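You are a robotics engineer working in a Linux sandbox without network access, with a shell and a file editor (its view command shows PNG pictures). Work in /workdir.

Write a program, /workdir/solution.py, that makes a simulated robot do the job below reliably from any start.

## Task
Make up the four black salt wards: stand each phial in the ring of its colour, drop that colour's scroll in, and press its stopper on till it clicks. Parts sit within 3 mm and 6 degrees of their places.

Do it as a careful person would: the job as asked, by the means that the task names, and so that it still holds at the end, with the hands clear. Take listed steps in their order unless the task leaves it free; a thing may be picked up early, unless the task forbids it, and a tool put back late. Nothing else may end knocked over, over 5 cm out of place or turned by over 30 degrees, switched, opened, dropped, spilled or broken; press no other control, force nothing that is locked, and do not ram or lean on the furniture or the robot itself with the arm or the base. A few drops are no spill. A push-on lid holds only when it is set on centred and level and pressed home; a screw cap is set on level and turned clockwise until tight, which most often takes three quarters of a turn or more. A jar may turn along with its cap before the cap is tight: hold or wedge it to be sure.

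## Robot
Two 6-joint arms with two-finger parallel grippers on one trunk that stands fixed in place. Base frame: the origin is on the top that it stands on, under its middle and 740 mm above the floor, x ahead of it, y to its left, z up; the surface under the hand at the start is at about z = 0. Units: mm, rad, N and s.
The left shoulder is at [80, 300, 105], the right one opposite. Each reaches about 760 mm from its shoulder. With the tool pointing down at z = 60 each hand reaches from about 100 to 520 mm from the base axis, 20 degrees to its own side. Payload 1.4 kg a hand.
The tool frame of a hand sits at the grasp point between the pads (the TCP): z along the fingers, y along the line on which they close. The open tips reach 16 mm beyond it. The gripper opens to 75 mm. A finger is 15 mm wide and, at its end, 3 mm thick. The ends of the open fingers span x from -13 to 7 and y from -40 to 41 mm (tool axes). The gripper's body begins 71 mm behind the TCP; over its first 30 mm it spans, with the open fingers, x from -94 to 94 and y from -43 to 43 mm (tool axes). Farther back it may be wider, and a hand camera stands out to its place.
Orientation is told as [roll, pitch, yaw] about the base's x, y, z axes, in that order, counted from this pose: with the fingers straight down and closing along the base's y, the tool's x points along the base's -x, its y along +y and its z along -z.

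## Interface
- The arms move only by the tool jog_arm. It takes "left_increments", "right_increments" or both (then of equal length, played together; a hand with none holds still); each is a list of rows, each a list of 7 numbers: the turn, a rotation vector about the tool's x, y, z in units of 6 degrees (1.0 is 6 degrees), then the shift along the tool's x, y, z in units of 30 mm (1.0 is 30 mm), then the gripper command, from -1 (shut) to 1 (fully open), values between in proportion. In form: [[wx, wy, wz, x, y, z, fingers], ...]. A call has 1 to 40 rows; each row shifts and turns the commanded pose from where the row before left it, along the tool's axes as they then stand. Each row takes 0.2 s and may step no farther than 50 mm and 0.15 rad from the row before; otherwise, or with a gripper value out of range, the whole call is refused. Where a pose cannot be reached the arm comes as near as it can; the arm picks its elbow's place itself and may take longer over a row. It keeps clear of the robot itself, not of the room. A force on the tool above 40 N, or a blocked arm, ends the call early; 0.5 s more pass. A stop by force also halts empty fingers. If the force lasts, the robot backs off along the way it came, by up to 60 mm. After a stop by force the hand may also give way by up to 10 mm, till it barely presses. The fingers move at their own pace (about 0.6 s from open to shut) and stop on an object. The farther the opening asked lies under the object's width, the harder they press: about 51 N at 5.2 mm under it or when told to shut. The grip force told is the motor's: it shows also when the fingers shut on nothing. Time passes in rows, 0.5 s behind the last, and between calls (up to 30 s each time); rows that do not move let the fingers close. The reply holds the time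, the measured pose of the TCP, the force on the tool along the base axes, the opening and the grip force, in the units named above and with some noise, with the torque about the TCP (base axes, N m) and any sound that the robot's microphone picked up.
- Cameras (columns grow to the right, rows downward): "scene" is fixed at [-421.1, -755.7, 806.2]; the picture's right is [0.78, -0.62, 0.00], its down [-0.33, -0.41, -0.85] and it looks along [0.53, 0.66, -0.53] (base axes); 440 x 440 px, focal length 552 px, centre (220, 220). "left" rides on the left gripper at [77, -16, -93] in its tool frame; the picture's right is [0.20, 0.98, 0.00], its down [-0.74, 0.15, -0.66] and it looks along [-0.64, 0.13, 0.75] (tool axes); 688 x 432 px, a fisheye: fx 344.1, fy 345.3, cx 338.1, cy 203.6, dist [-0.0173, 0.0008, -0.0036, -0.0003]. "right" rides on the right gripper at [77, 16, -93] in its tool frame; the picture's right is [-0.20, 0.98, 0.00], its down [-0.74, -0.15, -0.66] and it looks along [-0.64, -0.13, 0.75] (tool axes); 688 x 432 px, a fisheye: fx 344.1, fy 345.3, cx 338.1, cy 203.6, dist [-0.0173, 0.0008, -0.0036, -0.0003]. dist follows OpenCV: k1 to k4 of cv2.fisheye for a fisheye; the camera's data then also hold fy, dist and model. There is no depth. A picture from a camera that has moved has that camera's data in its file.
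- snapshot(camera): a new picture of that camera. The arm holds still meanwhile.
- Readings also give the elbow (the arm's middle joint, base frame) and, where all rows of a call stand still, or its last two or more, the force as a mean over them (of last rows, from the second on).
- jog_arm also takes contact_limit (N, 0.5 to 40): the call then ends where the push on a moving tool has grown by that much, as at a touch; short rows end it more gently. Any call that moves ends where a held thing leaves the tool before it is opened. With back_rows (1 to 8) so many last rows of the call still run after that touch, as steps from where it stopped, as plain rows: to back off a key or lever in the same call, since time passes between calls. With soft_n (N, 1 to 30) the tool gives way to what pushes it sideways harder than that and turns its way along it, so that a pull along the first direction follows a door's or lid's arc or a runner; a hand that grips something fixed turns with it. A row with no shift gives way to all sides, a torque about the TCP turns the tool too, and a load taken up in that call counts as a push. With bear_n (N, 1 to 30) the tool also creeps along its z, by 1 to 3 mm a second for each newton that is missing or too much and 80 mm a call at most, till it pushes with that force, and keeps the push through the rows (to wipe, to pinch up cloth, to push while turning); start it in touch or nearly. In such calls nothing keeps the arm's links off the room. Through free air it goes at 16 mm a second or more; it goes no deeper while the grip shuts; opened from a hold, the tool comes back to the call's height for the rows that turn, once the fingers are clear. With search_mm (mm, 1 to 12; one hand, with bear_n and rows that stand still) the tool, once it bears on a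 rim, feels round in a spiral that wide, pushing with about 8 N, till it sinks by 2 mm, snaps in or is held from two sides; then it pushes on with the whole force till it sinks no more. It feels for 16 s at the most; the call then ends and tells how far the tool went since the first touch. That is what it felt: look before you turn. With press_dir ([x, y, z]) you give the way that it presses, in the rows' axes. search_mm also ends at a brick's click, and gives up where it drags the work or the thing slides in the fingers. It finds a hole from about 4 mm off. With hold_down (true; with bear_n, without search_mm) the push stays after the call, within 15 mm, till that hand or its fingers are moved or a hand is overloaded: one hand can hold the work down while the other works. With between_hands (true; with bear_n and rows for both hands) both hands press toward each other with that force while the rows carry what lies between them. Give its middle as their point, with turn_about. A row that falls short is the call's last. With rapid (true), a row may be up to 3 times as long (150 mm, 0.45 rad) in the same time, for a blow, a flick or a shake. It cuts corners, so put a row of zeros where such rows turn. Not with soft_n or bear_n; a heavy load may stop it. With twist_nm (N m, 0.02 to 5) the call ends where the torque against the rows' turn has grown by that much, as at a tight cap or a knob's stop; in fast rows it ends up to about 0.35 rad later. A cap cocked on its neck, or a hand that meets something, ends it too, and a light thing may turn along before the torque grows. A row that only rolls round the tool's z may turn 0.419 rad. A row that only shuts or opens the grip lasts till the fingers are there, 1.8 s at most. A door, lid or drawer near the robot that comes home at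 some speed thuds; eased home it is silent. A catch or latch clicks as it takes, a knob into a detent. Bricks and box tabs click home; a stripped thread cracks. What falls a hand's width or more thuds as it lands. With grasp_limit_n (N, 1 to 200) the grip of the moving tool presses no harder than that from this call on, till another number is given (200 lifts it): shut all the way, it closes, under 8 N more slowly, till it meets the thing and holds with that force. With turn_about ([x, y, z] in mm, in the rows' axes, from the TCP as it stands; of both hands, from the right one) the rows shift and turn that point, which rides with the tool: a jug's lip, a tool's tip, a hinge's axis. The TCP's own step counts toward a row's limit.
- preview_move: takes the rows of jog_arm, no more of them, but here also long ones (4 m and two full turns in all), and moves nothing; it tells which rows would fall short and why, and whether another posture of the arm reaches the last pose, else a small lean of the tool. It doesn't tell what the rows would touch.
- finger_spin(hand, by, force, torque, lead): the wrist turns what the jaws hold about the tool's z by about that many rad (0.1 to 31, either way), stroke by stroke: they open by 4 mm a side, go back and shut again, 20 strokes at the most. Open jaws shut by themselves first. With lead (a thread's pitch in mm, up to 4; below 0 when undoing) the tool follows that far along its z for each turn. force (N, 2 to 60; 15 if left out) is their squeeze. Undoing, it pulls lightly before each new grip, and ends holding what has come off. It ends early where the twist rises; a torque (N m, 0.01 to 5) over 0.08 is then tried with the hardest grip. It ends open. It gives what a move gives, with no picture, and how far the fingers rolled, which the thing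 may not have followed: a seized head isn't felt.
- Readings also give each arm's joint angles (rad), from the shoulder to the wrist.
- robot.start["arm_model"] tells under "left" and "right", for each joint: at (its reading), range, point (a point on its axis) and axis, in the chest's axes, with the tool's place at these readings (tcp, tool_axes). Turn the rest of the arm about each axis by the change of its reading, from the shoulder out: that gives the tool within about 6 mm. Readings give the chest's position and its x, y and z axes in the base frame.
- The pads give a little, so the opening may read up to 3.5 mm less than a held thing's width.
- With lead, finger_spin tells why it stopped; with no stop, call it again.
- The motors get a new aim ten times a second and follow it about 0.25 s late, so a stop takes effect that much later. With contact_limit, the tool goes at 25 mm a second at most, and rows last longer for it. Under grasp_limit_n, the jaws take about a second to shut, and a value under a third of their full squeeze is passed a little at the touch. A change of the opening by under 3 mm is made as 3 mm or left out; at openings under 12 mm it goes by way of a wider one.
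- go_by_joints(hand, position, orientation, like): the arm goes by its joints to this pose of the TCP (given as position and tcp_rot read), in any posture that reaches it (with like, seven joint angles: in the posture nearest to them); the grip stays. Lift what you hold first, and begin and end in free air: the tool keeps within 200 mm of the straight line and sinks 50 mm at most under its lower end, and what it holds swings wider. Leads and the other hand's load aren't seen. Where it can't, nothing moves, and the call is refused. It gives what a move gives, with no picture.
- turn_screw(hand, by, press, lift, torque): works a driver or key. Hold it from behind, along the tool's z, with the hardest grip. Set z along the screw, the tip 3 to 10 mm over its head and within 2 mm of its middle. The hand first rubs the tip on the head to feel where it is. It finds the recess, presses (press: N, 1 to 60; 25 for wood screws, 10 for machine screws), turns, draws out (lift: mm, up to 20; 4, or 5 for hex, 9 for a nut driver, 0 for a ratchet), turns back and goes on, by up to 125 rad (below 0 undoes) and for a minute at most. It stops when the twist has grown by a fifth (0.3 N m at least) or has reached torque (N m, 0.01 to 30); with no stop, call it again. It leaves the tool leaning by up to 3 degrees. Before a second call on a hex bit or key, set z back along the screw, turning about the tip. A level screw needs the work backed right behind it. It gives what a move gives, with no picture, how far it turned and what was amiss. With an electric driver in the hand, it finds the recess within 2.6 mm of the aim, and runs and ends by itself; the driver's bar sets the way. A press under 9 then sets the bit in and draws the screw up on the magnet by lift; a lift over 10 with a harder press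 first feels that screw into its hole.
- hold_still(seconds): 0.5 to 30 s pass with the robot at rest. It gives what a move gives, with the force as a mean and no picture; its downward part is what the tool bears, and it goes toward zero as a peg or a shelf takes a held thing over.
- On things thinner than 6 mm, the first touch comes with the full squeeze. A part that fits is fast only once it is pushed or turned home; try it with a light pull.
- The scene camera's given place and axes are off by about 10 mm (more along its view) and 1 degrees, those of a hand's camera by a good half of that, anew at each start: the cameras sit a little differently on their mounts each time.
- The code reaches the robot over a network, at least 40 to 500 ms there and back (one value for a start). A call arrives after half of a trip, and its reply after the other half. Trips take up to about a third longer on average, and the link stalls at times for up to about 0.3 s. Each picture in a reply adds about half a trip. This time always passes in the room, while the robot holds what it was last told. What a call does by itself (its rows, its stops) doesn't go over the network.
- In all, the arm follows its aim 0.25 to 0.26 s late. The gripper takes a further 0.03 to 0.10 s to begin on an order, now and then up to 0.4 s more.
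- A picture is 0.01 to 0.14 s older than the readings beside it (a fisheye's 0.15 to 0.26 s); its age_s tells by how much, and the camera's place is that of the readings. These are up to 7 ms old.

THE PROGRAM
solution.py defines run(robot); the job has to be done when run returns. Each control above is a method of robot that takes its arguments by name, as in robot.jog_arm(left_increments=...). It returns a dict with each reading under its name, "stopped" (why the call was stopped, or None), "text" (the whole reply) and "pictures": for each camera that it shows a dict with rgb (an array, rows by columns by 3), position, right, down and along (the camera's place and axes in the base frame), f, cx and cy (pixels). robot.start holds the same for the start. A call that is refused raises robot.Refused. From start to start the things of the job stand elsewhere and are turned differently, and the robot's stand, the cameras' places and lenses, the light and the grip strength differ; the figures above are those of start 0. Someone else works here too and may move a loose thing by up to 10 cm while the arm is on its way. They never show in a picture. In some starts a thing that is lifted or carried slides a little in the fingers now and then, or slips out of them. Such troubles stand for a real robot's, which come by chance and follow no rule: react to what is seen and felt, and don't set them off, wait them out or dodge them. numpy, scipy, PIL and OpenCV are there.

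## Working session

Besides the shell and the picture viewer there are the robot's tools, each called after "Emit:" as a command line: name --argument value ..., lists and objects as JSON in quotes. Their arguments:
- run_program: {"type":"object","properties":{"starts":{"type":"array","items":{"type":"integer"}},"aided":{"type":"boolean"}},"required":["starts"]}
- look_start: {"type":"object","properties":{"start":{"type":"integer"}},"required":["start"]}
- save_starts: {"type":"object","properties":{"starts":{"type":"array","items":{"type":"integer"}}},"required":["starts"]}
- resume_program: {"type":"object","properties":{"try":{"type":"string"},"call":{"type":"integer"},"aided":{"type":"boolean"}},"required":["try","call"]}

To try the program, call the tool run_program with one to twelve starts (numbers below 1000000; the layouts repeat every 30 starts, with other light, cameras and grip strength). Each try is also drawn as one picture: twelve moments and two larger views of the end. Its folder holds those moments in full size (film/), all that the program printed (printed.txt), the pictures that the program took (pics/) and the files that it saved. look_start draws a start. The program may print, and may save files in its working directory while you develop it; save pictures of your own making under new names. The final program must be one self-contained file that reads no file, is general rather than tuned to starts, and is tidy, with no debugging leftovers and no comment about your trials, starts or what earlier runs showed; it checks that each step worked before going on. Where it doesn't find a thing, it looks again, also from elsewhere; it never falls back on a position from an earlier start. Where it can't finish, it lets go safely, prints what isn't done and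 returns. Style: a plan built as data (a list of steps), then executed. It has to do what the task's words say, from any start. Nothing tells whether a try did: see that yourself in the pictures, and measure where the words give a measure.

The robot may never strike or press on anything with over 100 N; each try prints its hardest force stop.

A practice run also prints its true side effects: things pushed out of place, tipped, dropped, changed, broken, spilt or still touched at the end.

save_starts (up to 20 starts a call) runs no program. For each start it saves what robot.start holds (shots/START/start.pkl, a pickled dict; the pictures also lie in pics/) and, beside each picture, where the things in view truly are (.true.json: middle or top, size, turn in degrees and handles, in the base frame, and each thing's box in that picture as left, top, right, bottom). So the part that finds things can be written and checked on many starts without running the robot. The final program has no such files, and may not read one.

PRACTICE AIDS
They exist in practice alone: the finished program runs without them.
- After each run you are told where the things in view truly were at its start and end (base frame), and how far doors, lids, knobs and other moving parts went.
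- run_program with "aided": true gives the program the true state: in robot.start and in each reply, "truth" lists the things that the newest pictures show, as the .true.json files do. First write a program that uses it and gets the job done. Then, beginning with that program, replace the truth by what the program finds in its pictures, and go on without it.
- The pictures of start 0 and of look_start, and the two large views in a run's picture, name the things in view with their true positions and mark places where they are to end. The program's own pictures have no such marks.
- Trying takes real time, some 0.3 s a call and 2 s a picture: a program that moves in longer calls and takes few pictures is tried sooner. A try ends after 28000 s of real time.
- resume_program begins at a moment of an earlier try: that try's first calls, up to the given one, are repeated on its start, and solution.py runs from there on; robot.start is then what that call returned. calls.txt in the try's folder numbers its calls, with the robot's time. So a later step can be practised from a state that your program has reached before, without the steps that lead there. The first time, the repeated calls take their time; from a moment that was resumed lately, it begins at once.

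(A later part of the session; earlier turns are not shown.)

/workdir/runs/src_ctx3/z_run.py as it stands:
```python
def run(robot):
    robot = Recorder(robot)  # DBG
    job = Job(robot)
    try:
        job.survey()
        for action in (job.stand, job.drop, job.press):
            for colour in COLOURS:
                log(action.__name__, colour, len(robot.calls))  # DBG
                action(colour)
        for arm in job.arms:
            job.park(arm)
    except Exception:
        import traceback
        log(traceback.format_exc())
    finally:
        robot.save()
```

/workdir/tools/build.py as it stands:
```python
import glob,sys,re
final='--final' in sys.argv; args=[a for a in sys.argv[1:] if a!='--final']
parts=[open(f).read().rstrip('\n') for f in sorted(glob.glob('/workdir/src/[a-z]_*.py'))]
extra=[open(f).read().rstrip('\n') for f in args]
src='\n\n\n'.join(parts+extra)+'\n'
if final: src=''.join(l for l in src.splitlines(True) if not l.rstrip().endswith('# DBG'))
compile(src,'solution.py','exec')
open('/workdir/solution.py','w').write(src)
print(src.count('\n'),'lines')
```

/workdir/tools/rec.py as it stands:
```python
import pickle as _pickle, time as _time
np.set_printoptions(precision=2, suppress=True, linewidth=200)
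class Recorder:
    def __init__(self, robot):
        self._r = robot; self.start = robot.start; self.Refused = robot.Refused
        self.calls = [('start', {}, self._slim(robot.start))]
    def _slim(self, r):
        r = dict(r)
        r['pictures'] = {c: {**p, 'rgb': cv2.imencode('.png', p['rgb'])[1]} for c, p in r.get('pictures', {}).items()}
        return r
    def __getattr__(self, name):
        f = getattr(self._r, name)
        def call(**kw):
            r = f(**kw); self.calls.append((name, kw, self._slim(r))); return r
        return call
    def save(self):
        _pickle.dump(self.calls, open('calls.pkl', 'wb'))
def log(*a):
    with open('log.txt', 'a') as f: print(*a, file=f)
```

```bash
cd /workdir && ls && wc -l src/*.py && python3 tools/build.py tools/rec.py && cp solution.py runs/sol012.py
```

```text
exp
pics
runs
shots
solution.py
src
start0
tools
v
   20 src/a_head.py
  142 src/b_geom.py
   74 src/c_camera.py
  121 src/d_things.py
  222 src/e_view.py
  145 src/f_model.py
  224 src/g_world.py
  131 src/h_space.py
  122 src/i_arm.py
  203 src/j_plan.py
  307 src/k_job.py
   49 src/z_run.py
 1760 total
1803 lines
```

```bash
cd /workdir && cat src/k_job.py src/z_run.py
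```

```text
# ---------------------------------------------------------------- the job

# Tool poses round each arm's waist: azimuth, radius, height, lean and spin.
SURVEY = {
    "right": [(0, 320, 160, 10, 0), (-35, 320, 160, 10, 0), (-65, 170, 150, 0, -10), (-25, 150, 150, 0, 0),
              (15, 150, 150, 0, 0), (50, 150, 150, 0, 10), (75, 170, 150, 0, -45), (55, 320, 160, 10, 0),
              (25, 330, 160, 10, 40), (25, 340, 130, 0, -20), (-5, 340, 160, 10, 0), (0, 300, 170, 30, 0),
              (-30, 220, 170, 10, 0)],
    "left": [(0, 338, 170, 12, 0), (-5, 300, 170, 10, 35), (-8, 200, 160, 0, 45), (-15, 190, 160, 0, -10),
             (-50, 190, 160, 0, 0), (-70, 190, 160, 0, 40), (-55, 300, 170, 10, 0), (-30, 320, 170, 10, -40),
             (-25, 300, 180, 30, 0), (-10, 260, 170, 10, 40)],
}
PARKED = {"left": (0, 150, 230, 25, 0), "right": (-45, 150, 230, 25, 0)}


@dataclass
class Fit:
    """How a kind of part is put in: into what, how deep, how exactly, and at what height its centre ends."""
    taker: str
    entry: float
    tolerance: float
    height: float


FITS = {"phial": Fit("ring", 22, 0.6, 60), "scroll": Fit("phial", 14, 1.1, 80), "stopper": Fit("phial", 8, 0.8, 115.6)}
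ASIDE = [(0, 0), (0, 0), (1.2, 0), (-1.2, 0), (0, 1), (0, -1), (2.4, 0), (-2.4, 0)]
PRESSES = (10, 18, 26, 33, 39, 0)


class Job:
    def __init__(self, robot):
        self.arms = [Arm(robot, hand) for hand in HANDS]
        self.world = World(self.arms)
        self.planner = Planner(self.world)

    # Moving and looking

    def park(self, arm):
        q = arm.polar(*PARKED[arm.hand])
        if abs(arm.q - q).max() > 5 * DEG:
            arm.follow(self.planner.route(arm, q))

    def travel(self, arm, pose):
        self.park(self.arms[1 - self.arms.index(arm)])
        arm.slack = np.zeros(6)
        arm.follow(self.planner.route(arm, arm.joints_for(pose[None])[0]))

    def look(self, arm, strict=False):
        """Take a picture and take in what it shows; returns the keys of the parts that it confirms."""
        view = arm.snapshot()
        if arm.load:
            load = view.find_load()
            if strict and not load:
                raise Setback(f"the {arm.load} does not show in the hand")
            arm.load = view.load = load or arm.load
        seen = self.world.observe(view)
        arm.slack = view.slack
        return seen

    def sees(self, arm, *key):
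        """Take a picture; tells whether it shows this part where it should be."""
        world = self.world
        return key in self.look(arm, strict=True) or bool(world.shows(world.views[-1], world.things[key]))

    def survey(self):
        world = self.world
        for arm in reversed(self.arms):
            views = []
            for pose in SURVEY[arm.hand]:
                arm.follow(arm.joint_line([arm.q, arm.polar(*pose)]))
                views.append(arm.snapshot())
            arm.follow(arm.joint_line([arm.q, arm.polar(*PARKED[arm.hand])]))
            found = arm.find_fingers(views)
            log("fingers", found, (arm.mount - arm.told_mount)[:3, 3].round(1))  # DBG
            world.views += views
        world.calibrate()
        world.boxes = find_boards(world.views)
        world.leaflet = find_leaflet(world.views, world.boxes.values())
        world.search(world.views, set(itertools.product(BODIES, COLOURS)))
        world.fit_holder()
        world.refit()
        world.refit()
        world.fit_holder()

    def tour(self, place):
        """Take pictures of a place from several sides, then of the whole table; yields the latest ones."""
        views = []
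        stops = [] if place is None else self.planner.vantages(place)[:4]
        stops += [(arm, shifted(arm.true_tool(arm.polar(*pose), 0), arm.overhang * UP))
                  for arm in reversed(self.arms) for pose in SURVEY[arm.hand]]
        for arm, pose in stops:
            if self.planner.roomy(arm, pose):
                self.travel(arm, pose)
                self.look(arm)
                views.append(self.world.views[-1])
                yield views[-6:]

    def locate(self, key):
        """A part's pose; if that isn't known, the part is looked for."""
        world = self.world
        if key not in world.things:
            log("  locate", key, world.last_seen.get(key))  # DBG
            for views in self.tour(world.last_seen.get(key)):
                world.search(views, {key}, 0.45 if len(views) > 2 else 0.7)
                if key in world.things:
                    break
            else:
                raise Setback(f"the {key[1]} {key[0]} is nowhere to be seen")
        return world.things[key]

    def locate_holder(self):
        """Find the holder anew by its rings, and with it all that stands in it."""
        world = self.world
        riders = [thing for thing in world.things.values() if thing.kind == "ring" or world.floor_at(thing.centre) == HOLDER[2]]
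        log("  locate holder")  # DBG
        for views in self.tour(np.mean([thing.centre for thing in riders], 0) if riders else None):
            world.boxes.pop("holder", None)
            for thing in riders:
                world.forget(thing.key)
            world.search(views, {("ring", colour) for colour in COLOURS}, 0.55)
            world.carry_along(riders)
            if world.fit_holder():
                return
        raise Setback("the holder is nowhere to be seen")

    # Handling a part

    def goal(self, kind, colour):
        """Where a part is to be let go."""
        if "holder" not in self.world.boxes:
            self.locate_holder()
        taker = self.world.things[FITS[kind].taker, colour]
        mouth = taker.centre + taker.axis * BODIES[taker.kind][-1][1]
        return Thing(kind, colour, mouth + UP * (rest_height(kind, UP) - FITS[kind].entry))

    def pick(self, hop):
        arm, grip, world, key = hop.arm, GRIPS[hop.thing.kind], self.world, hop.thing.key
        arm.opening = open_width(hop.thing.kind)
        self.travel(arm, backed(hop.grasp, grip.rise))
        if key not in self.look(arm):
            world.forget(key)
            world.search(world.views[-1:], {key}, 0.55)
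        if key not in world.things:
            raise Setback(f"the {hop.thing} is not where it was")
        thing = world.things[key]
        if thing.kind == "scroll":
            thing = Thing(*key, thing.centre, thing.axis * np.sign(thing.axis @ hop.thing.axis))
        grasp = grasp_poses(thing, align(hop.thing.axis, thing.axis) @ hop.grasp[:3, :3])
        log("   grasp shift", (grasp - hop.grasp)[:3, 3].round(1), "at", grasp[:3, 3].round(1), thing.state.round(2))  # DBG
        if np.linalg.norm(thing.centre - hop.thing.centre) > 8 or thing.axis @ hop.thing.axis < np.cos(12 * DEG):
            raise Setback(f"the {thing} has shifted")
        for share in (0.6, 0.3, 0.12):
            arm.move(backed(grasp, share * grip.rise))
        arm.move(grasp, touching=True)
        log("   at grasp", (arm.miss(grasp) @ grasp[:3, :3]).round(1))  # DBG
        world.forget(key)
        arm.grip(0, grip.force)
        log("   gripped", arm.width, arm.reply[f"{arm.hand}_grip_force"], (arm.miss(grasp) @ grasp[:3, :3]).round(1))  # DBG
        if not -5 < arm.width - diameter(thing.kind) < 2:
            raise Setback(f"the fingers missed the {thing}")
        load = thing.carried(np.linalg.inv(arm.tool))
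        arm.load = Thing(*key, load.centre * [1, 0, 1], unit(load.axis * [1, 0, 1]))
        arm.move(shifted(arm.tool, 0.8 * grip.rise * UP))
        self.look(arm, strict=True)

    def release(self, arm):
        """Let the load go and back away from it; returns where it was left."""
        left, arm.load = arm.load.carried(arm.tool), None
        self.world.last_seen[left.key] = left.centre
        arm.grip(open_width(left.kind))
        arm.move(backed(arm.tool, GRIPS[left.kind].rise))
        return left

    def set_down(self, arm, target):
        """Leave the load on a free spot."""
        pose = self.planner.placing(arm, target)
        self.travel(arm, shifted(pose, 0.8 * GRIPS[target.kind].rise * UP))
        self.look(arm)
        pose = holding_poses(arm.load, target, pose[:3, :3])
        for gap in (14, 6):
            arm.move(shifted(pose, gap * UP))
        arm.move(shifted(pose, -UP), 3, touching=True)
        log("   set down", arm.miss(pose).round(1), arm.force)  # DBG
        left = self.release(arm)
        if target.axis[2] > np.cos(20 * DEG):
            self.world.things[left.key] = Thing.resting(*left.key, left.centre, target.floor)
        if left.key not in self.look(arm):
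            self.world.forget(left.key)
            self.world.search(self.world.views[-1:], {left.key}, 0.7)

    def fetch(self, kind, colour):
        """Take a part in a hand that can bring it to its goal."""
        for _ in range(5):
            target = self.goal(kind, colour)
            arm = next((arm for arm in self.arms if arm.load), None)
            if arm is None:
                thing = self.locate((kind, colour))
                ends = (1, -1) if kind == "scroll" and not thing.upright else (1,)
                hop = min((self.planner.first_hop(Thing(kind, colour, thing.centre, end * thing.axis), target)
                           for end in ends), key=lambda hop: hop.cost)
                if not np.isfinite(hop.cost):
                    self.world.forget(thing.key)
                    raise Setback(f"no grasp brings the {thing} to its place")
                self.pick(hop)
                if hop.final:
                    return hop.arm
                self.set_down(hop.arm, hop.target)
            elif self.planner.placing(arm, target, None) is not None:
                return arm
            else:
                self.set_down(arm, self.planner.refuge(arm))
        raise Setback(f"the {colour} {kind} won't come to lie well")

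    def aim(self, arm, pose, aside):
        """The tool pose like this one that brings the load to its goal, moved outward and sideways by so much."""
        pose = holding_poses(arm.load, self.goal(*arm.load.key), pose[:3, :3])
        log("   aim", arm.miss(pose).round(1), "lean", round(np.arccos(-pose[2, 2]) / DEG), self.goal(*arm.load.key).centre.round(1))  # DBG
        return shifted(pose, turn(arm.chain.azimuth(pose[:3, 3]) * UP) @ [*aside, 0])

    def insert(self, arm):
        """Lower the load into its opening, aiming a little aside if it catches; returns the tool's pose for its goal."""
        (kind, colour), fit = arm.load.key, FITS[arm.load.kind]
        pose = self.planner.placing(arm, self.goal(kind, colour))
        hover = shifted(pose, (fit.entry + 16) * UP)
        afar = backed(hover, 50)
        self.travel(arm, afar if self.planner.roomy(arm, afar, 5) else hover)
        seen, arm.sounds = self.sees(arm, fit.taker, colour), ""
        for aside in ASIDE:
            arm.move(shifted(self.aim(arm, pose, aside), (fit.entry + 12) * UP))
            seen |= self.sees(arm, fit.taker, colour)
            if not seen:
                self.locate_holder()
                raise Setback(f"the {colour} {fit.taker} was not where it had been")
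            pose = self.aim(arm, pose, aside)
            arm.settle(shifted(pose, (fit.entry + 4) * UP), fit.tolerance)
            arm.move(shifted(arm.tool, -(arm.miss(pose)[2] - fit.entry + 8) * UP), 4, touching=True)
            log("   entering", aside, (arm.miss(pose) @ turn(arm.chain.azimuth(pose[:3, 3]) * UP) - fit.entry * UP).round(1), round(arm.force, 1))  # DBG
            if arm.miss(pose)[2] < fit.entry - 3:
                return pose
            arm.move(shifted(pose, (fit.entry + 20) * UP))
        raise Setback(f"the {arm.load} won't go into the {fit.taker}")

    def in_place(self, arm, kind, colour):
        """Whether a picture, from here or from farther back, shows the part in its place."""
        world, taker = self.world, self.world.things[FITS[kind].taker, colour]
        centre = taker.centre + taker.axis * (FITS[kind].height - taker.centre[2])
        world.things[kind, colour] = Thing(kind, colour, centre, taker.axis, [0.8, 0.8, 0.8, 0.015, 0.015, 0.01])
        seen = self.sees(arm, kind, colour)
        if not seen and not any(world.shows(views[-1], world.things[kind, colour]) for views in itertools.islice(self.tour(centre), 3)):
            world.forget((kind, colour))
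        log("   in place", seen, (kind, colour) in world.things and (world.things[kind, colour].state - np.r_[centre, UP]).round(2))  # DBG
        return (kind, colour) in world.things

    # The steps

    def stand(self, arm, pose):
        arm.move(shifted(arm.tool, -(arm.miss(pose)[2] - 0.5) * UP), 5, touching=True)
        log("   down", arm.miss(pose).round(1), round(arm.force, 1))  # DBG
        if arm.miss(pose)[2] > 8:
            raise Setback(f"the {arm.load} jams in its ring")
        self.release(arm)

    def drop(self, arm, pose):
        arm.move(shifted(arm.tool, -arm.miss(pose)[2] * UP), 5, touching=True)
        log("   down", arm.miss(pose).round(1), round(arm.force, 1))  # DBG
        self.release(arm)

    def press(self, arm, pose):
        q = arm.line(arm.tool, shifted(arm.tool, -arm.miss(pose)[2] * UP))[-1]
        try:
            for force in PRESSES * 2:
                if "snap" in arm.sounds:
                    break
                arm.bear(q, force)
                log("   bear", force, arm.miss(pose).round(1), arm.reply[f"{arm.hand}_contact_force"], arm.width, arm.sounds)  # DBG
                if force == 0:
                    arm.grip(open_width("stopper"))
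                    arm.grip(0)
        finally:
            # A stopper that has taken would lift its phial, so it is let go whatever has happened.
            arm.bear(q, 0)
            log("   eased", arm.miss(pose).round(1), round(arm.force, 1))  # DBG
            self.release(arm)
        if "snap" not in arm.sounds:
            raise Setback("the stopper did not click")

    def carry_out(self, step):
        arm = self.fetch(step.kind, step.colour)
        getattr(self, step.action)(arm, self.insert(arm))
        if not self.in_place(arm, step.kind, step.colour):
            raise Setback(f"the {step.colour} {step.kind} is not in its place")

    def recover(self):
        """After a setback: give up a part that is no longer held, and get the hands into free air."""
        for arm in self.arms:
            if arm.load and not arm.width > diameter(arm.load.kind) - 5:
                self.world.last_seen[arm.load.key], arm.load = arm.tool[:3, 3], None
            if arm.load is None and arm.opening == 0:
                arm.grip(diameter("stopper") + 18)
            if arm.tool[2, 3] < 140:
                arm.move(shifted(arm.tool, 35 * UP) if arm.load else backed(arm.tool, 40), touching=True)

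    def let_go(self):
        """Set down whatever is still in a hand."""
        for arm in self.arms:
            if arm.load:
                self.set_down(arm, self.planner.refuge(arm))
# ---------------------------------------------------------------- the plan

@dataclass(frozen=True)
class Step:
    action: str
    kind: str
    colour: str


PLAN = [Step(action, kind, colour) for action, kind in (("stand", "phial"), ("drop", "scroll"), ("press", "stopper"))
        for colour in COLOURS]
ROUNDS, ATTEMPTS = 2, 4


def attempt(robot, task, *arguments):
    """Run a task; tells whether it got to its end."""
    try:
        task(*arguments)
    except (Setback, robot.Refused) as trouble:
        print(f"setback: {trouble}")
        log("  SETBACK", trouble)  # DBG
        return False
    return True


def run(robot):
    robot = Recorder(robot)  # DBG
    try: main(robot)  # DBG
    except Exception: import traceback; log(traceback.format_exc()); print(traceback.format_exc())  # DBG
    finally: robot.save()  # DBG
def main(robot):  # DBG
    job, left = Job(robot), list(PLAN)
    job.survey()
    for step in PLAN * ROUNDS:
        if step is not next((other for other in left if other.colour == step.colour), None):
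            continue
        for number in range(ATTEMPTS):
            log(step.action, step.colour, len(robot.calls))  # DBG
            if attempt(robot, job.carry_out, step):
                left.remove(step)
                break
            attempt(robot, job.recover)
            if number % 2:
                attempt(robot, job.let_go)
    for arm in job.arms:
        attempt(robot, job.park, arm)
    for step in left:
        print(f"not done: {step.action} the {step.colour} {step.kind}")
    log("LEFT", left)  # DBG
```

Emit:
run_program --starts '[3,2,20]' --aided true

```text
start 3: the program ran to its end; ended at 1916 s after 1051 calls; force stops 0; side effects: none; picture: runs/012_start3/film.png
truly, at the start (base frame, mm): soapstone holder middle [368.0, 29.0, 16.0], turned -2.0 degrees; green phial middle [392.0, 431.0, 54.0], turned -90.0 degrees; green scroll middle [337.0, -164.0, 36.0], turned 81.0 degrees; yellow phial middle [260.0, 431.0, 54.0], turned -90.0 degrees; yellow scroll middle [296.0, -67.0, 18.0], turned -18.0 degrees; red phial middle [458.0, 341.0, 54.0], turned -90.0 degrees; red scroll middle [226.0, -74.0, 18.0], turned 86.0 degrees; blue phial middle [326.0, 341.0, 54.0], turned -90.0 degrees; blue scroll middle [307.0, -132.0, 36.0], turned -76.0 degrees; green stopper middle [456.0, -249.0, 12.0], turned 2.0 degrees; yellow stopper middle [448.0, -98.0, 30.0], turned -48.0 degrees; red stopper middle [359.0, -284.0, 12.0], turned -49.0 degrees; blue stopper middle [302.0, -224.0, 30.0], turned 25.0 degrees; phial board middle [360.0, 391.0, 9.0], turned -90.0 degrees; stopper board middle [360.0, -159.0, 9.0], turned -90.0 degrees; ward set leaflet middle [617.0, 116.0, 133.0], turned -90.0 degrees
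truly, at the end (base frame, mm): soapstone holder middle [368.0, 29.0, 16.0], turned -2.0 degrees; green phial middle [287.0, 33.0, 60.0], turned -159.0 degrees; yellow phial middle [341.0, 30.0, 60.0], turned -156.0 degrees; yellow scroll middle [342.0, 31.0, 80.0], turned -12.0 degrees; red phial middle [395.0, 28.0, 60.0], turned -149.0 degrees; red scroll middle [394.0, 27.0, 80.0], turned 105.0 degrees; blue phial middle [449.0, 26.0, 60.0], turned -139.0 degrees; blue scroll middle [450.0, 26.0, 80.0], turned -46.0 degrees; yellow stopper middle [341.0, 30.0, 113.0], turned -42.0 degrees; red stopper middle [395.0, 28.0, 113.0], turned -18.0 degrees; blue stopper middle [423.0, 27.0, 44.0], turned 93.0 degrees; purple t-shirt middle [190.0, -490.0, 26.0], its own corners (two of the hem, then the upper outer ends) [[102.0, -443.0, 2.0], [218.0, -561.0, 2.0], [237.0, -539.0, 16.0], [168.0, -416.0, 1.0]], the middle of its top edge [297.0, -554.0, 8.0], 20% lying open; phial board middle [360.0, 391.0, 9.0], turned -90.0 degrees; stopper board middle [360.0, -159.0, 9.0], turned -90.0 degrees; folded purple t-shirt middle [160.0, -777.0, 31.0], turned -89.0 degrees; folded purple t-shirt middle [168.0, -772.0, 10.0], turned -91.0 degrees
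setback: the stopper did not click
setback: the green stopper is nowhere to be seen
setback: the green stopper is nowhere to be seen
setback: the green stopper is nowhere to be seen
setback: the blue stopper has shifted
setback: the left arm stopped short: stopped in row 7 (left hand): the arm was blocked; the commanded pose is now the measured one
setback: the blue stopper is nowhere to be seen
setback: the blue stopper is nowhere to be seen
setback: the green stopper is nowhere to be seen
setback: the green stopper is nowhere to be seen
setback: the green stopper is nowhere to be seen
setback: the green stopper is nowhere to be seen
setback: the blue stopper is nowhere to be seen
setback: the blue stopper is nowhere to be seen
setback: the blue stopper is nowhere to be seen
setback: the blue stopper is nowhere to be seen
not done: press the green stopper
not done: press the blue stopper

start 2: the program ran to its end; ended at 1358 s after 717 calls; force stops 0; side effects: none; picture: runs/012_start2/film.png
truly, at the start (base frame, mm): soapstone holder middle [299.0, 128.0, 16.0], turned 38.0 degrees; green phial middle [385.0, 447.0, 54.0], turned -92.0 degrees; green scroll middle [329.0, -289.0, 18.0], turned 8.0 degrees; yellow phial middle [253.0, 451.0, 54.0], turned -92.0 degrees; yellow scroll middle [446.0, -195.0, 36.0], turned 25.0 degrees; red phial middle [448.0, 355.0, 54.0], turned -92.0 degrees; red scroll middle [191.0, -80.0, 18.0], turned 116.0 degrees; blue phial middle [316.0, 359.0, 54.0], turned -92.0 degrees; blue scroll middle [491.0, -148.0, 36.0], turned 122.0 degrees; green stopper middle [405.0, -54.0, 12.0], turned -106.0 degrees; yellow stopper middle [472.0, -61.0, 12.0], turned 109.0 degrees; red stopper middle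 [342.0, -69.0, 12.0], turned -136.0 degrees; blue stopper middle [247.0, -165.0, 30.0], turned -54.0 degrees; phial board middle [352.0, 408.0, 9.0], turned -92.0 degrees; stopper board middle [360.0, -159.0, 9.0], turned -90.0 degrees; ward set leaflet middle [627.0, 145.0, 133.0], turned -89.0 degrees
truly, at the end (base frame, mm): soapstone holder middle [299.0, 128.0, 16.0], turned 38.0 degrees; green phial middle [235.0, 78.0, 60.0], turned -176.0 degrees; green scroll middle [237.0, 77.0, 80.0], turned 75.0 degrees; yellow phial middle [278.0, 112.0, 60.0], turned -116.0 degrees; yellow scroll middle [277.0, 112.0, 80.0], turned 73.0 degrees; red phial middle [321.0, 144.0, 60.0], turned -128.0 degrees; red scroll middle [320.0, 144.0, 80.0], turned 153.0 degrees; blue phial middle [363.0, 178.0, 60.0], turned -106.0 degrees; blue scroll middle [362.0, 178.0, 80.0], turned 140.0 degrees; green stopper middle [235.0, 78.0, 113.0], turned -112.0 degrees; yellow stopper middle [278.0, 112.0, 113.0], turned 133.0 degrees; red stopper middle [321.0, 144.0, 113.0], turned -89.0 degrees; blue stopper middle [363.0, 177.0, 119.0], turned -33.0 degrees; purple t-shirt middle [190.0, -490.0, 26.0], its own corners (two of the hem, then the upper outer ends) [[102.0, -443.0, 2.0], [218.0, -561.0, 2.0], [237.0, -539.0, 16.0], [168.0, -416.0, 1.0]], the middle of its top edge [297.0, -554.0, 8.0], 20% lying open; phial board middle [352.0, 408.0, 9.0], turned -92.0 degrees; stopper board middle [360.0, -159.0, 9.0], turned -90.0 degrees
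setback: the blue phial was not where it had been
setback: the stopper did not click
setback: the blue stopper is nowhere to be seen
setback: the blue stopper is nowhere to be seen
setback: the blue stopper is nowhere to be seen
setback: the blue stopper is nowhere to be seen
setback: the blue stopper is nowhere to be seen
setback: the blue stopper is nowhere to be seen
setback: the blue stopper is nowhere to be seen
not done: press the blue stopper

start 20: the program ran to its end; ended at 539 s after 297 calls; force stops 0; side effects: none; picture: runs/012_start20/film.png
truly, at the start (base frame, mm): soapstone holder middle [302.0, 113.0, 16.0], turned 174.0 degrees; green phial middle [383.0, 442.0, 54.0], turned -94.0 degrees; green scroll middle [338.0, -57.0, 18.0], turned 71.0 degrees; yellow phial middle [251.0, 451.0, 54.0], turned -94.0 degrees; yellow scroll middle [451.0, -44.0, 18.0], turned 61.0 degrees; red phial middle [443.0, 348.0, 54.0], turned -94.0 degrees; red scroll middle [162.0, -75.0, 18.0], turned -124.0 degrees; blue phial middle [311.0, 357.0, 54.0], turned -94.0 degrees; blue scroll middle [365.0, -132.0, 36.0], turned -145.0 degrees; green stopper middle [321.0, -139.0, 30.0], turned -74.0 degrees; yellow stopper middle [412.0, -281.0, 12.0], turned -69.0 degrees; red stopper middle [429.0, -118.0, 30.0], turned 127.0 degrees; blue stopper middle [238.0, -284.0, 12.0], turned 86.0 degrees; phial board middle [348.0, 404.0, 9.0], turned -94.0 degrees; stopper board middle [360.0, -159.0, 9.0], turned -90.0 degrees; ward set leaflet middle [626.0, 133.0, 133.0], turned -89.0 degrees
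truly, at the end (base frame, mm): soapstone holder middle [302.0, 113.0, 16.0], turned 174.0 degrees; green phial middle [383.0, 105.0, 60.0], turned -142.0 degrees; green scroll middle [384.0, 104.0, 80.0], turned 90.0 degrees; yellow phial middle [329.0, 110.0, 60.0], turned -172.0 degrees; yellow scroll middle [331.0, 109.0, 80.0], turned 69.0 degrees; red phial middle [276.0, 116.0, 60.0], turned -142.0 degrees; blue phial middle [221.0, 121.0, 60.0], turned -135.0 degrees; blue scroll middle [221.0, 120.0, 80.0], turned -97.0 degrees; green stopper middle [383.0, 105.0, 113.0], turned -38.0 degrees; yellow stopper middle [329.0, 110.0, 113.0], turned -32.0 degrees; red stopper middle [276.0, 116.0, 113.0], turned 163.0 degrees; blue stopper middle [238.0, -284.0, 12.0], turned 86.0 degrees; purple t-shirt middle [190.0, -490.0, 26.0], its own corners (two of the hem, then the upper outer ends) [[102.0, -443.0, 2.0], [218.0, -561.0, 2.0], [237.0, -539.0, 16.0], [168.0, -416.0, 1.0]], the middle of its top edge [297.0, -554.0, 8.0], 20% lying open; phial board middle [348.0, 404.0, 9.0], turned -94.0 degrees; stopper board middle [360.0, -159.0, 9.0], turned -90.0 degrees; folded purple t-shirt middle [160.0, -777.0, 31.0], turned -89.0 degrees
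setback: the left arm finds no free way
setback: the right arm stopped short: out of reach
setback: the right arm stopped short: out of reach
setback: the right arm stopped short: out of reach
setback: the right arm stopped short: out of reach
setback: the right arm stopped short: out of reach
setback: the right arm stopped short: out of reach
setback: the right arm stopped short: out of reach
setback: the right arm stopped short: out of reach
not done: press the blue stopper
```

```bash
cd /workdir && cat src/a_head.py src/b_geom.py src/c_camera.py src/d_things.py
```

```text
"""Make up the four black salt wards.

The hand cameras survey the table, and the same pictures calibrate the arms. Each step of the plan then
looks for its part, picks it, sets it in its place and checks the outcome.
"""
import itertools
from dataclasses import dataclass, replace
from functools import cached_property

import cv2
import numpy as np
from scipy import sparse
from scipy.optimize import least_squares
from scipy.spatial import cKDTree
from scipy.spatial.transform import Rotation

HANDS = ("left", "right")
COLOURS = ("red", "green", "blue", "yellow")
UP = np.array([0.0, 0.0, 1.0])
DEG = np.pi / 180
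# ---------------------------------------------------------------- geometry

def unit(v):
    return v / np.linalg.norm(v, axis=-1, keepdims=True)


def wrap(angle):
    return (angle + np.pi) % (2 * np.pi) - np.pi


def skew(v):
    return np.cross(np.eye(3), np.asarray(v, float)[..., None, :])


def turn(vector):
    """Rotation matrices of rotation vectors."""
    k = skew(vector)
    angle = np.linalg.norm(vector, axis=-1)[..., None, None] + 1e-12
    return np.eye(3) + np.sin(angle) / angle * k + (1 - np.cos(angle)) / angle ** 2 * (k @ k)


def rotvec(matrix):
    return Rotation.from_matrix(matrix).as_rotvec()


def frame(rotation=np.eye(3), position=np.zeros(3)):
    """Homogeneous poses of rotations and positions."""
    rotation, position = np.asarray(rotation), np.asarray(position)
    pose = np.zeros(np.broadcast_shapes(rotation.shape[:-2], position.shape[:-1]) + (4, 4))
    pose[..., :3, :3], pose[..., :3, 3], pose[..., 3, 3] = rotation, position, 1
    return pose


def apply(pose, points):
    return points @ np.swapaxes(pose[..., :3, :3], -1, -2) + (pose[..., None, :3, 3] if pose.ndim > 2 else pose[:3, 3])


def shifted(pose, by):
    return frame(position=by) @ pose


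def between(start, end, pace, swing):
    """Poses on the straight way from one pose to another, at most so many mm and rad apart."""
    shift, twist = end[:3, 3] - start[:3, 3], rotvec(end[:3, :3] @ start[:3, :3].T)
    shares = np.linspace(0, 1, int(max(np.linalg.norm(shift) / pace, np.linalg.norm(twist) / swing)) + 2)[1:, None]
    return frame(turn(shares * twist) @ start[:3, :3], start[:3, 3] + shares * shift)


def across(axis):
    """Two unit vectors at right angles to each other and to the axis."""
    x, y, z = axis
    p, q, r = (z, 0, -x) if abs(y) < 0.9 else (0, -z, y)
    return np.array([[p, q, r], [y * r - z * q, z * p - x * r, x * q - y * p]]) / (p * p + q * q + r * r) ** 0.5


def bearing(angle):
    return np.stack([np.cos(angle), np.sin(angle), np.zeros_like(angle)], -1)


def angle_about(axis, start, end):
    sine = (np.cross(start, end) * axis).sum(-1)
    return np.arctan2(sine, (start * end).sum(-1) - (start * axis).sum(-1) * (end * axis).sum(-1))


def align(start, end):
    """The least rotation that takes one direction into another."""
    normal = np.cross(start, end)
    return turn(normal * np.arctan2(np.linalg.norm(normal), start @ end) / (np.linalg.norm(normal) + 1e-12))


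def attitude(heading, lean, axis=UP):
    """Tool axes for fingers that point down the axis, face the heading about it and lean forward."""
    heading, lean = np.asarray(heading, float)[..., None], np.asarray(lean, float)[..., None]
    about = np.column_stack([*across(axis), axis])
    return about @ turn(heading * UP) @ turn(lean * [0, -1, 0]) @ np.diag([-1.0, 1, -1])


class Chain:
    """An arm's nominal kinematics: a waist, three parallel pitch joints and a two-joint wrist."""

    MASSES = np.array([0.0, 1.4, 1.0, 0.45, 0.4, 0.7])

    def __init__(self, model, chest):
        self.used = [i for i, axis in enumerate(model["axis"]) if any(axis)]
        self.home = np.array(model["at"])[self.used]
        self.limits = np.array(model["range"])[self.used]
        self.points = np.array(model["point"])[self.used] + chest
        self.axes = unit(np.array(model["axis"])[self.used])
        self.tcp = frame(turn(rotvec(np.transpose(model["tool_axes"]))), np.add(model["tcp"], chest))
        self.wrist = self.points[4] + self.axes[4] * (self.axes[4] @ (self.points[5] - self.points[4]))
        self.base = self.points[0] * [1, 1, 0]
        upper, fore = np.diff(self.points[1:4], axis=0)
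        straight = self.home[2] + angle_about(self.axes[2], fore, upper)
        self.limits[2, 0] = max(self.limits[2, 0], straight + 12 * DEG)

    def forward(self, q):
        """Tool poses, joint points and joint axes at these joint angles."""
        turns = turn((q - self.home)[..., None] * self.axes)
        steps = frame(turns, self.points - np.einsum("...ij,...j->...i", turns, self.points))
        links = np.stack(list(itertools.accumulate(np.moveaxis(steps, -3, 0), np.matmul)), -3)
        points = np.einsum("...ij,...j->...i", links[..., :3, :3], self.points) + links[..., :3, 3]
        return links[..., 5, :, :] @ self.tcp, points, np.einsum("...ij,...j->...i", links[..., :3, :3], self.axes)

    def inverse(self, poses):
        """Joint angles (elbow up) for an array of tool poses; NaN beyond the reach."""
        motion = poses @ np.linalg.inv(self.tcp)
        normal = self.axes[1]
        outward = np.cross(normal, UP)
        wrist = motion[:, :3, :3] @ self.wrist + motion[:, :3, 3] - self.base
        waist = angle_about(self.axes[0], outward, wrist)
        rest = turn(-waist[:, None] * self.axes[0]) @ motion[:, :3, :3]
        cross_axis = np.cross(normal, rest @ self.axes[5]) * np.sign(np.cross(normal, self.axes[5]) @ self.axes[4])
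        pitch = angle_about(normal, self.axes[4], cross_axis)
        rest = turn(-pitch[:, None] * normal) @ rest
        side = angle_about(self.axes[4], self.axes[5], rest @ self.axes[5])
        rest = turn(-side[:, None] * self.axes[4]) @ rest
        roll = angle_about(self.axes[5], self.axes[4], rest @ self.axes[4])
        shoulder, elbow, tip, hub = (np.vstack([self.points[1:4], self.wrist]) - self.base) @ (outward + 1j * UP)
        upper, fore = elbow - shoulder, tip - elbow
        span = np.hypot(wrist[:, 0], wrist[:, 1]) + 1j * wrist[:, 2] + (tip - hub) * np.exp(-1j * pitch) - shoulder
        cosine = (abs(upper) ** 2 + abs(span) ** 2 - abs(fore) ** 2) / (2 * abs(upper) * abs(span))
        with np.errstate(invalid="ignore"):
            raised = abs(upper) * unit(span[:, None])[:, 0] * np.exp(1j * np.arccos(cosine))
            first, second = np.angle(upper / raised), np.angle(fore / (span - raised))
        return wrap(self.home + np.column_stack([waist, first, second - first, pitch - second, side, roll]))

    def slack(self, q):
        """How far the joints are from their nearest stop (rad); below zero where there is no solution."""
        return np.nan_to_num(np.minimum(q - self.limits[:, 0], self.limits[:, 1] - q).min(-1), nan=-1)

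    def gravity(self, q):
        """Rough torques (N m) that the arm's own weight puts on its joints."""
        tool, points, axes = self.forward(q)
        ends = np.concatenate([points[..., 1:, :], tool[..., None, :3, 3]], -2)
        centres = (points + ends) / 2
        centres[..., 5, :] = tool[..., :3, :3] @ [-40, 0, -90] + tool[..., :3, 3]
        moments = np.cumsum((self.MASSES[:, None] * centres)[..., ::-1, :], -2)[..., ::-1, :]
        levers = moments - np.cumsum(self.MASSES[::-1])[::-1, None] * points
        return (np.cross(levers, -9.81e-3 * UP) * axes).sum(-1)

    def azimuth(self, point):
        return np.arctan2(point[..., 1] - self.base[1], point[..., 0] - self.base[0])
# ---------------------------------------------------------------- pictures

def paint(rgb, colour):
    """A score that is above zero where the pixels have this colour."""
    level = np.log(rgb + np.float32(6))
    a, b = level[..., 0] - level[..., 1], level[..., 1] - level[..., 2]
    if colour == "red":
        return np.minimum(a - 0.7 * b - 0.3, 3 * (b + 0.12))
    if colour == "green":
        return np.minimum(-a - 0.15, b)
    if colour == "blue":
        return np.minimum(-b - 0.8 * a - 0.2, 2 * (-b - 0.05))
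    if colour == "yellow":
        glare = np.clip(0.5 * (level[..., 1] - 5.2), 0, 0.15)
        return np.minimum(b - 0.5 * a - 0.52 + glare, 3 * (0.65 - a)) - 3 * np.maximum(-a - 0.08, 0)
    if colour == "cream":
        return np.minimum(b - 0.5 * a - 0.24, 2 * (0.26 - a)) - 3 * np.maximum(-a - 0.1, 0)
    if colour == "white":
        return level[..., 2] - 4.8
    return 4.6 - level.max(-1)


def shade(kind, colour):
    """The colour by which a part is told; the yellow ring is paler than the rest."""
    return "cream" if (kind, colour) == ("ring", "yellow") else colour


def normals(outline, inside):
    """Unit normals of short pieces of outline (n, 2 ends, 2), pointing away from the inside."""
    normal = unit((outline[:, 1] - outline[:, 0])[:, ::-1] * [1, -1] + 1e-9)
    return normal * np.sign(((outline[:, 0] - inside) * normal).sum(1))[:, None]


def edges(image, pixels, normal, colour, span):
    """Where the colour ends along each normal, within the span; also tells which edges are there."""
    steps = np.arange(-span - 3, span + 3.01, 0.5)
    places = np.float32(pixels[:, None] + steps[:, None] * normal[:, None])
    profile = np.float32(cv2.remap(image, places[..., 0], places[..., 1], cv2.INTER_LINEAR))
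    score = paint(profile, colour)
    if colour in COLOURS:
        score = np.maximum(score, np.minimum((42 - profile.max(-1)) / 40, 0.1) - 0.1 * np.maximum(profile.max(-1) - 42, 0))
    inner, outer = (score[:, 2:-10] + score[:, 4:-8]) / 2, (score[:, 8:-4] + score[:, 10:-2]) / 2
    contrast = np.clip(inner, -0.5, 0.35) - np.clip(outer, -0.15, 0.8) + 0.2 * (inner - outer)
    contrast *= np.exp(-0.3 * (steps[6:-6] / span) ** 2)
    rows, best = np.arange(len(pixels)), contrast.argmax(1)
    piece = profile[rows[:, None], best[:, None] + np.arange(13)]
    beyond = piece[:, 10:12].mean(1)
    step = piece[:, 1:3].mean(1) - beyond
    share = ((piece - beyond[:, None]) * step[:, None]).sum(2) / ((step ** 2).sum(1) + 1e-6)[:, None]
    offset = steps[best + 6] + (np.clip(share[:, 2:11], 0, 1).sum(1) - 4.5) / 2
    found = (contrast[rows, best] > 0.15) & (inner[rows, best] > -0.1)
    found &= (places.min((1, 2)) > 1) & (places.max(1) < np.array(image.shape[1::-1]) - 2).all(1)
    return pixels + offset[:, None] * normal, found


class Lens:
    """A fisheye lens."""

    def __init__(self, picture):
        self.focal = np.array([picture["f"], picture["fy"]])
        self.centre = np.array([picture["cx"], picture["cy"]])
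        self.stretch = np.r_[picture["dist"][::-1], 1]

    def project(self, points):
        radius = np.hypot(points[..., 0], points[..., 1]) + 1e-9
        angle = np.minimum(np.arctan2(radius, points[..., 2]), 1.5)
        return self.centre + self.focal * points[..., :2] * (angle * np.polyval(self.stretch, angle ** 2) / radius)[..., None]

    def rays(self, pixels):
        flat = (pixels - self.centre) / self.focal
        angle = radius = np.linalg.norm(flat, axis=-1, keepdims=True) + 1e-9
        for _ in range(5):
            angle = radius / np.polyval(self.stretch, angle ** 2)
        return np.concatenate([flat * np.sin(angle) / radius, np.cos(angle)], -1)
# ---------------------------------------------------------------- the parts

@dataclass
class Patch:
    """A coloured convex piece of a round part, as (radius, height) pairs; its core hides some of it."""
    profile: list
    core: list = None
    white: bool = False

    @property
    def height(self):
        return np.mean([height for _, height in self.profile])


BODIES = {
    "ring": [(21.8, 0)],
    "phial": [(12.6, -50), (12.6, 50)],
    "scroll": [(7.8, -17.2), (7.8, 17.2)],
    "stopper": [(8.5, -14), (13.2, -6), (13.2, 6), (9, 8.2), (4, 9)],
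}
PATCHES = {
    "ring": [Patch([(21.8, 0)], [(14.4, 0.01)])],
    "phial": [Patch([(12.54, -16.4), (12.54, 4)], [(12.54, 4.01)]),
              Patch([(12.72, 46), (12.72, 50)], [(10.3, 50.01)], white=True)],
    "scroll": [Patch([(7.75, -17.2), (7.75, 17.2)])],
    "stopper": [Patch(BODIES["stopper"][1:], [(9.7, -6.01), (8.5, -14)])],
}
HOLDER = np.array([224.0, 68, 32])
BOARDS = {"phial board": np.array([290.0, 240, 18]), "stopper board": np.array([290.0, 150, 18])}
LEAFLET, LEAFLET_LEAN = np.array([40.0, 430, 282]), 20 * DEG
BOARD_TOP, BOARD_SEAT, HOLDER_SEAT = 18.0, 4.0, 10.0
FLOORS = {"ring": [HOLDER[2]], "phial": [BOARD_SEAT, HOLDER_SEAT, 0], "scroll": [0, BOARD_TOP], "stopper": [0, BOARD_TOP]}
TILTS = {"ring": [], "phial": [90], "scroll": [90], "stopper": [63, 90, 131, 180]}
CIRCLE = bearing(np.arange(40) * 2 * np.pi / 40)[:, :2]

# One finger in the tool frame, y counted from its pad: the edges that the hand camera sees, and its bulk.
FINGER_OUTLINE = np.array([[-32.8, 1, -15], [-5.4, 0, 15.6], [6.3, 0.1, 16], [6.3, 2.8, 16], [6.3, 7.6, -11.3],
                           [6.3, 17.5, -35]])
FINGER_BULK = np.vstack([FINGER_OUTLINE[1:4], [[7, 29, -60], [7, 0, -60], [-72, 0, -60], [-72, 20, -60]]])
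PAD = np.array([0, 0, 7.0])


def rest_height(kind, axis):
    """How far a part's centre lies above its lowest point."""
    return max(radius * max(1 - axis[2] ** 2, 0) ** 0.5 - height * axis[2] for radius, height in BODIES[kind])


def outline(eye, centre, axis, profile):
    """The corners of a round convex body's outline as seen from the eye."""
    circle = CIRCLE @ across(axis)
    points = np.concatenate([centre + height * axis + radius * circle for radius, height in profile])
    look, rays = unit(centre - eye), points - eye
    flat = rays @ across(look).T / (rays @ look)[:, None]
    return points[cv2.convexHull(np.float32(flat * 1000), returnPoints=False)[:, 0]]


def subdivide(line, counts):
    """Evenly spread points on each piece of a polyline, each with a second point just behind it."""
    counts = np.maximum(np.asarray(counts, int), 1)
    piece = np.repeat(np.arange(len(counts)), counts)
    share = (np.arange(len(piece)) - (np.cumsum(counts) - counts)[piece] + 0.5) / counts[piece]
    return line[piece, None] + (share[:, None] + [0, 0.01])[..., None] * (line[piece + 1] - line[piece])[:, None]


class Thing:
    """A part in one resting place: its centre and axis, and what was assumed about them beforehand."""

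    def __init__(self, kind, colour, centre, axis=UP, spread=None):
        self.kind, self.colour = kind, colour
        self.state = self.expected = np.r_[centre, axis]
        level = [0.4, 0.01, 0.01, 0.01] if abs(axis[2]) > 0.99 else [1, 0.15, 0.15, 0.06]
        self.spread = np.array([20, 20, *level] if spread is None else spread, float)

    @classmethod
    def resting(cls, kind, colour, place, floor, axis=UP):
        return cls(kind, colour, [place[0], place[1], floor + rest_height(kind, axis)], axis)

    def __str__(self):
        return f"{self.colour} {self.kind}"

    @property
    def key(self):
        return self.kind, self.colour

    @property
    def centre(self):
        return self.state[:3]

    @property
    def axis(self):
        return unit(self.state[3:])

    @property
    def upright(self):
        return self.axis[2] > np.cos(12 * DEG)

    def carried(self, motion):
        return Thing(self.kind, self.colour, apply(motion, self.centre), motion[:3, :3] @ self.axis, self.spread)

    @property
    def floor(self):
        return self.centre[2] - rest_height(self.kind, self.axis)

    def in_line(self, thing, eye):
        return unit(self.centre - eye) @ unit(thing.centre - eye) > 0.75

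    def hides(self, thing, eye):
        nearer = np.linalg.norm(self.centre - eye) < np.linalg.norm(thing.centre - eye)
        return self.kind != "ring" and nearer and self.in_line(thing, eye)

    def silhouette(self, eye):
        return outline(eye, self.centre, self.axis, BODIES[self.kind])

    def shapes(self, eye, patch):
        """The outline of a patch and, if it lies in front, that of its core."""
        shapes = [outline(eye, self.centre, self.axis, patch.profile)]
        if patch.core:
            height = patch.core[0][1]
            if ((eye - self.centre) @ self.axis - height) * (height - patch.height) > 0:
                shapes.append(outline(eye, self.centre, self.axis, patch.core))
        return shapes
```

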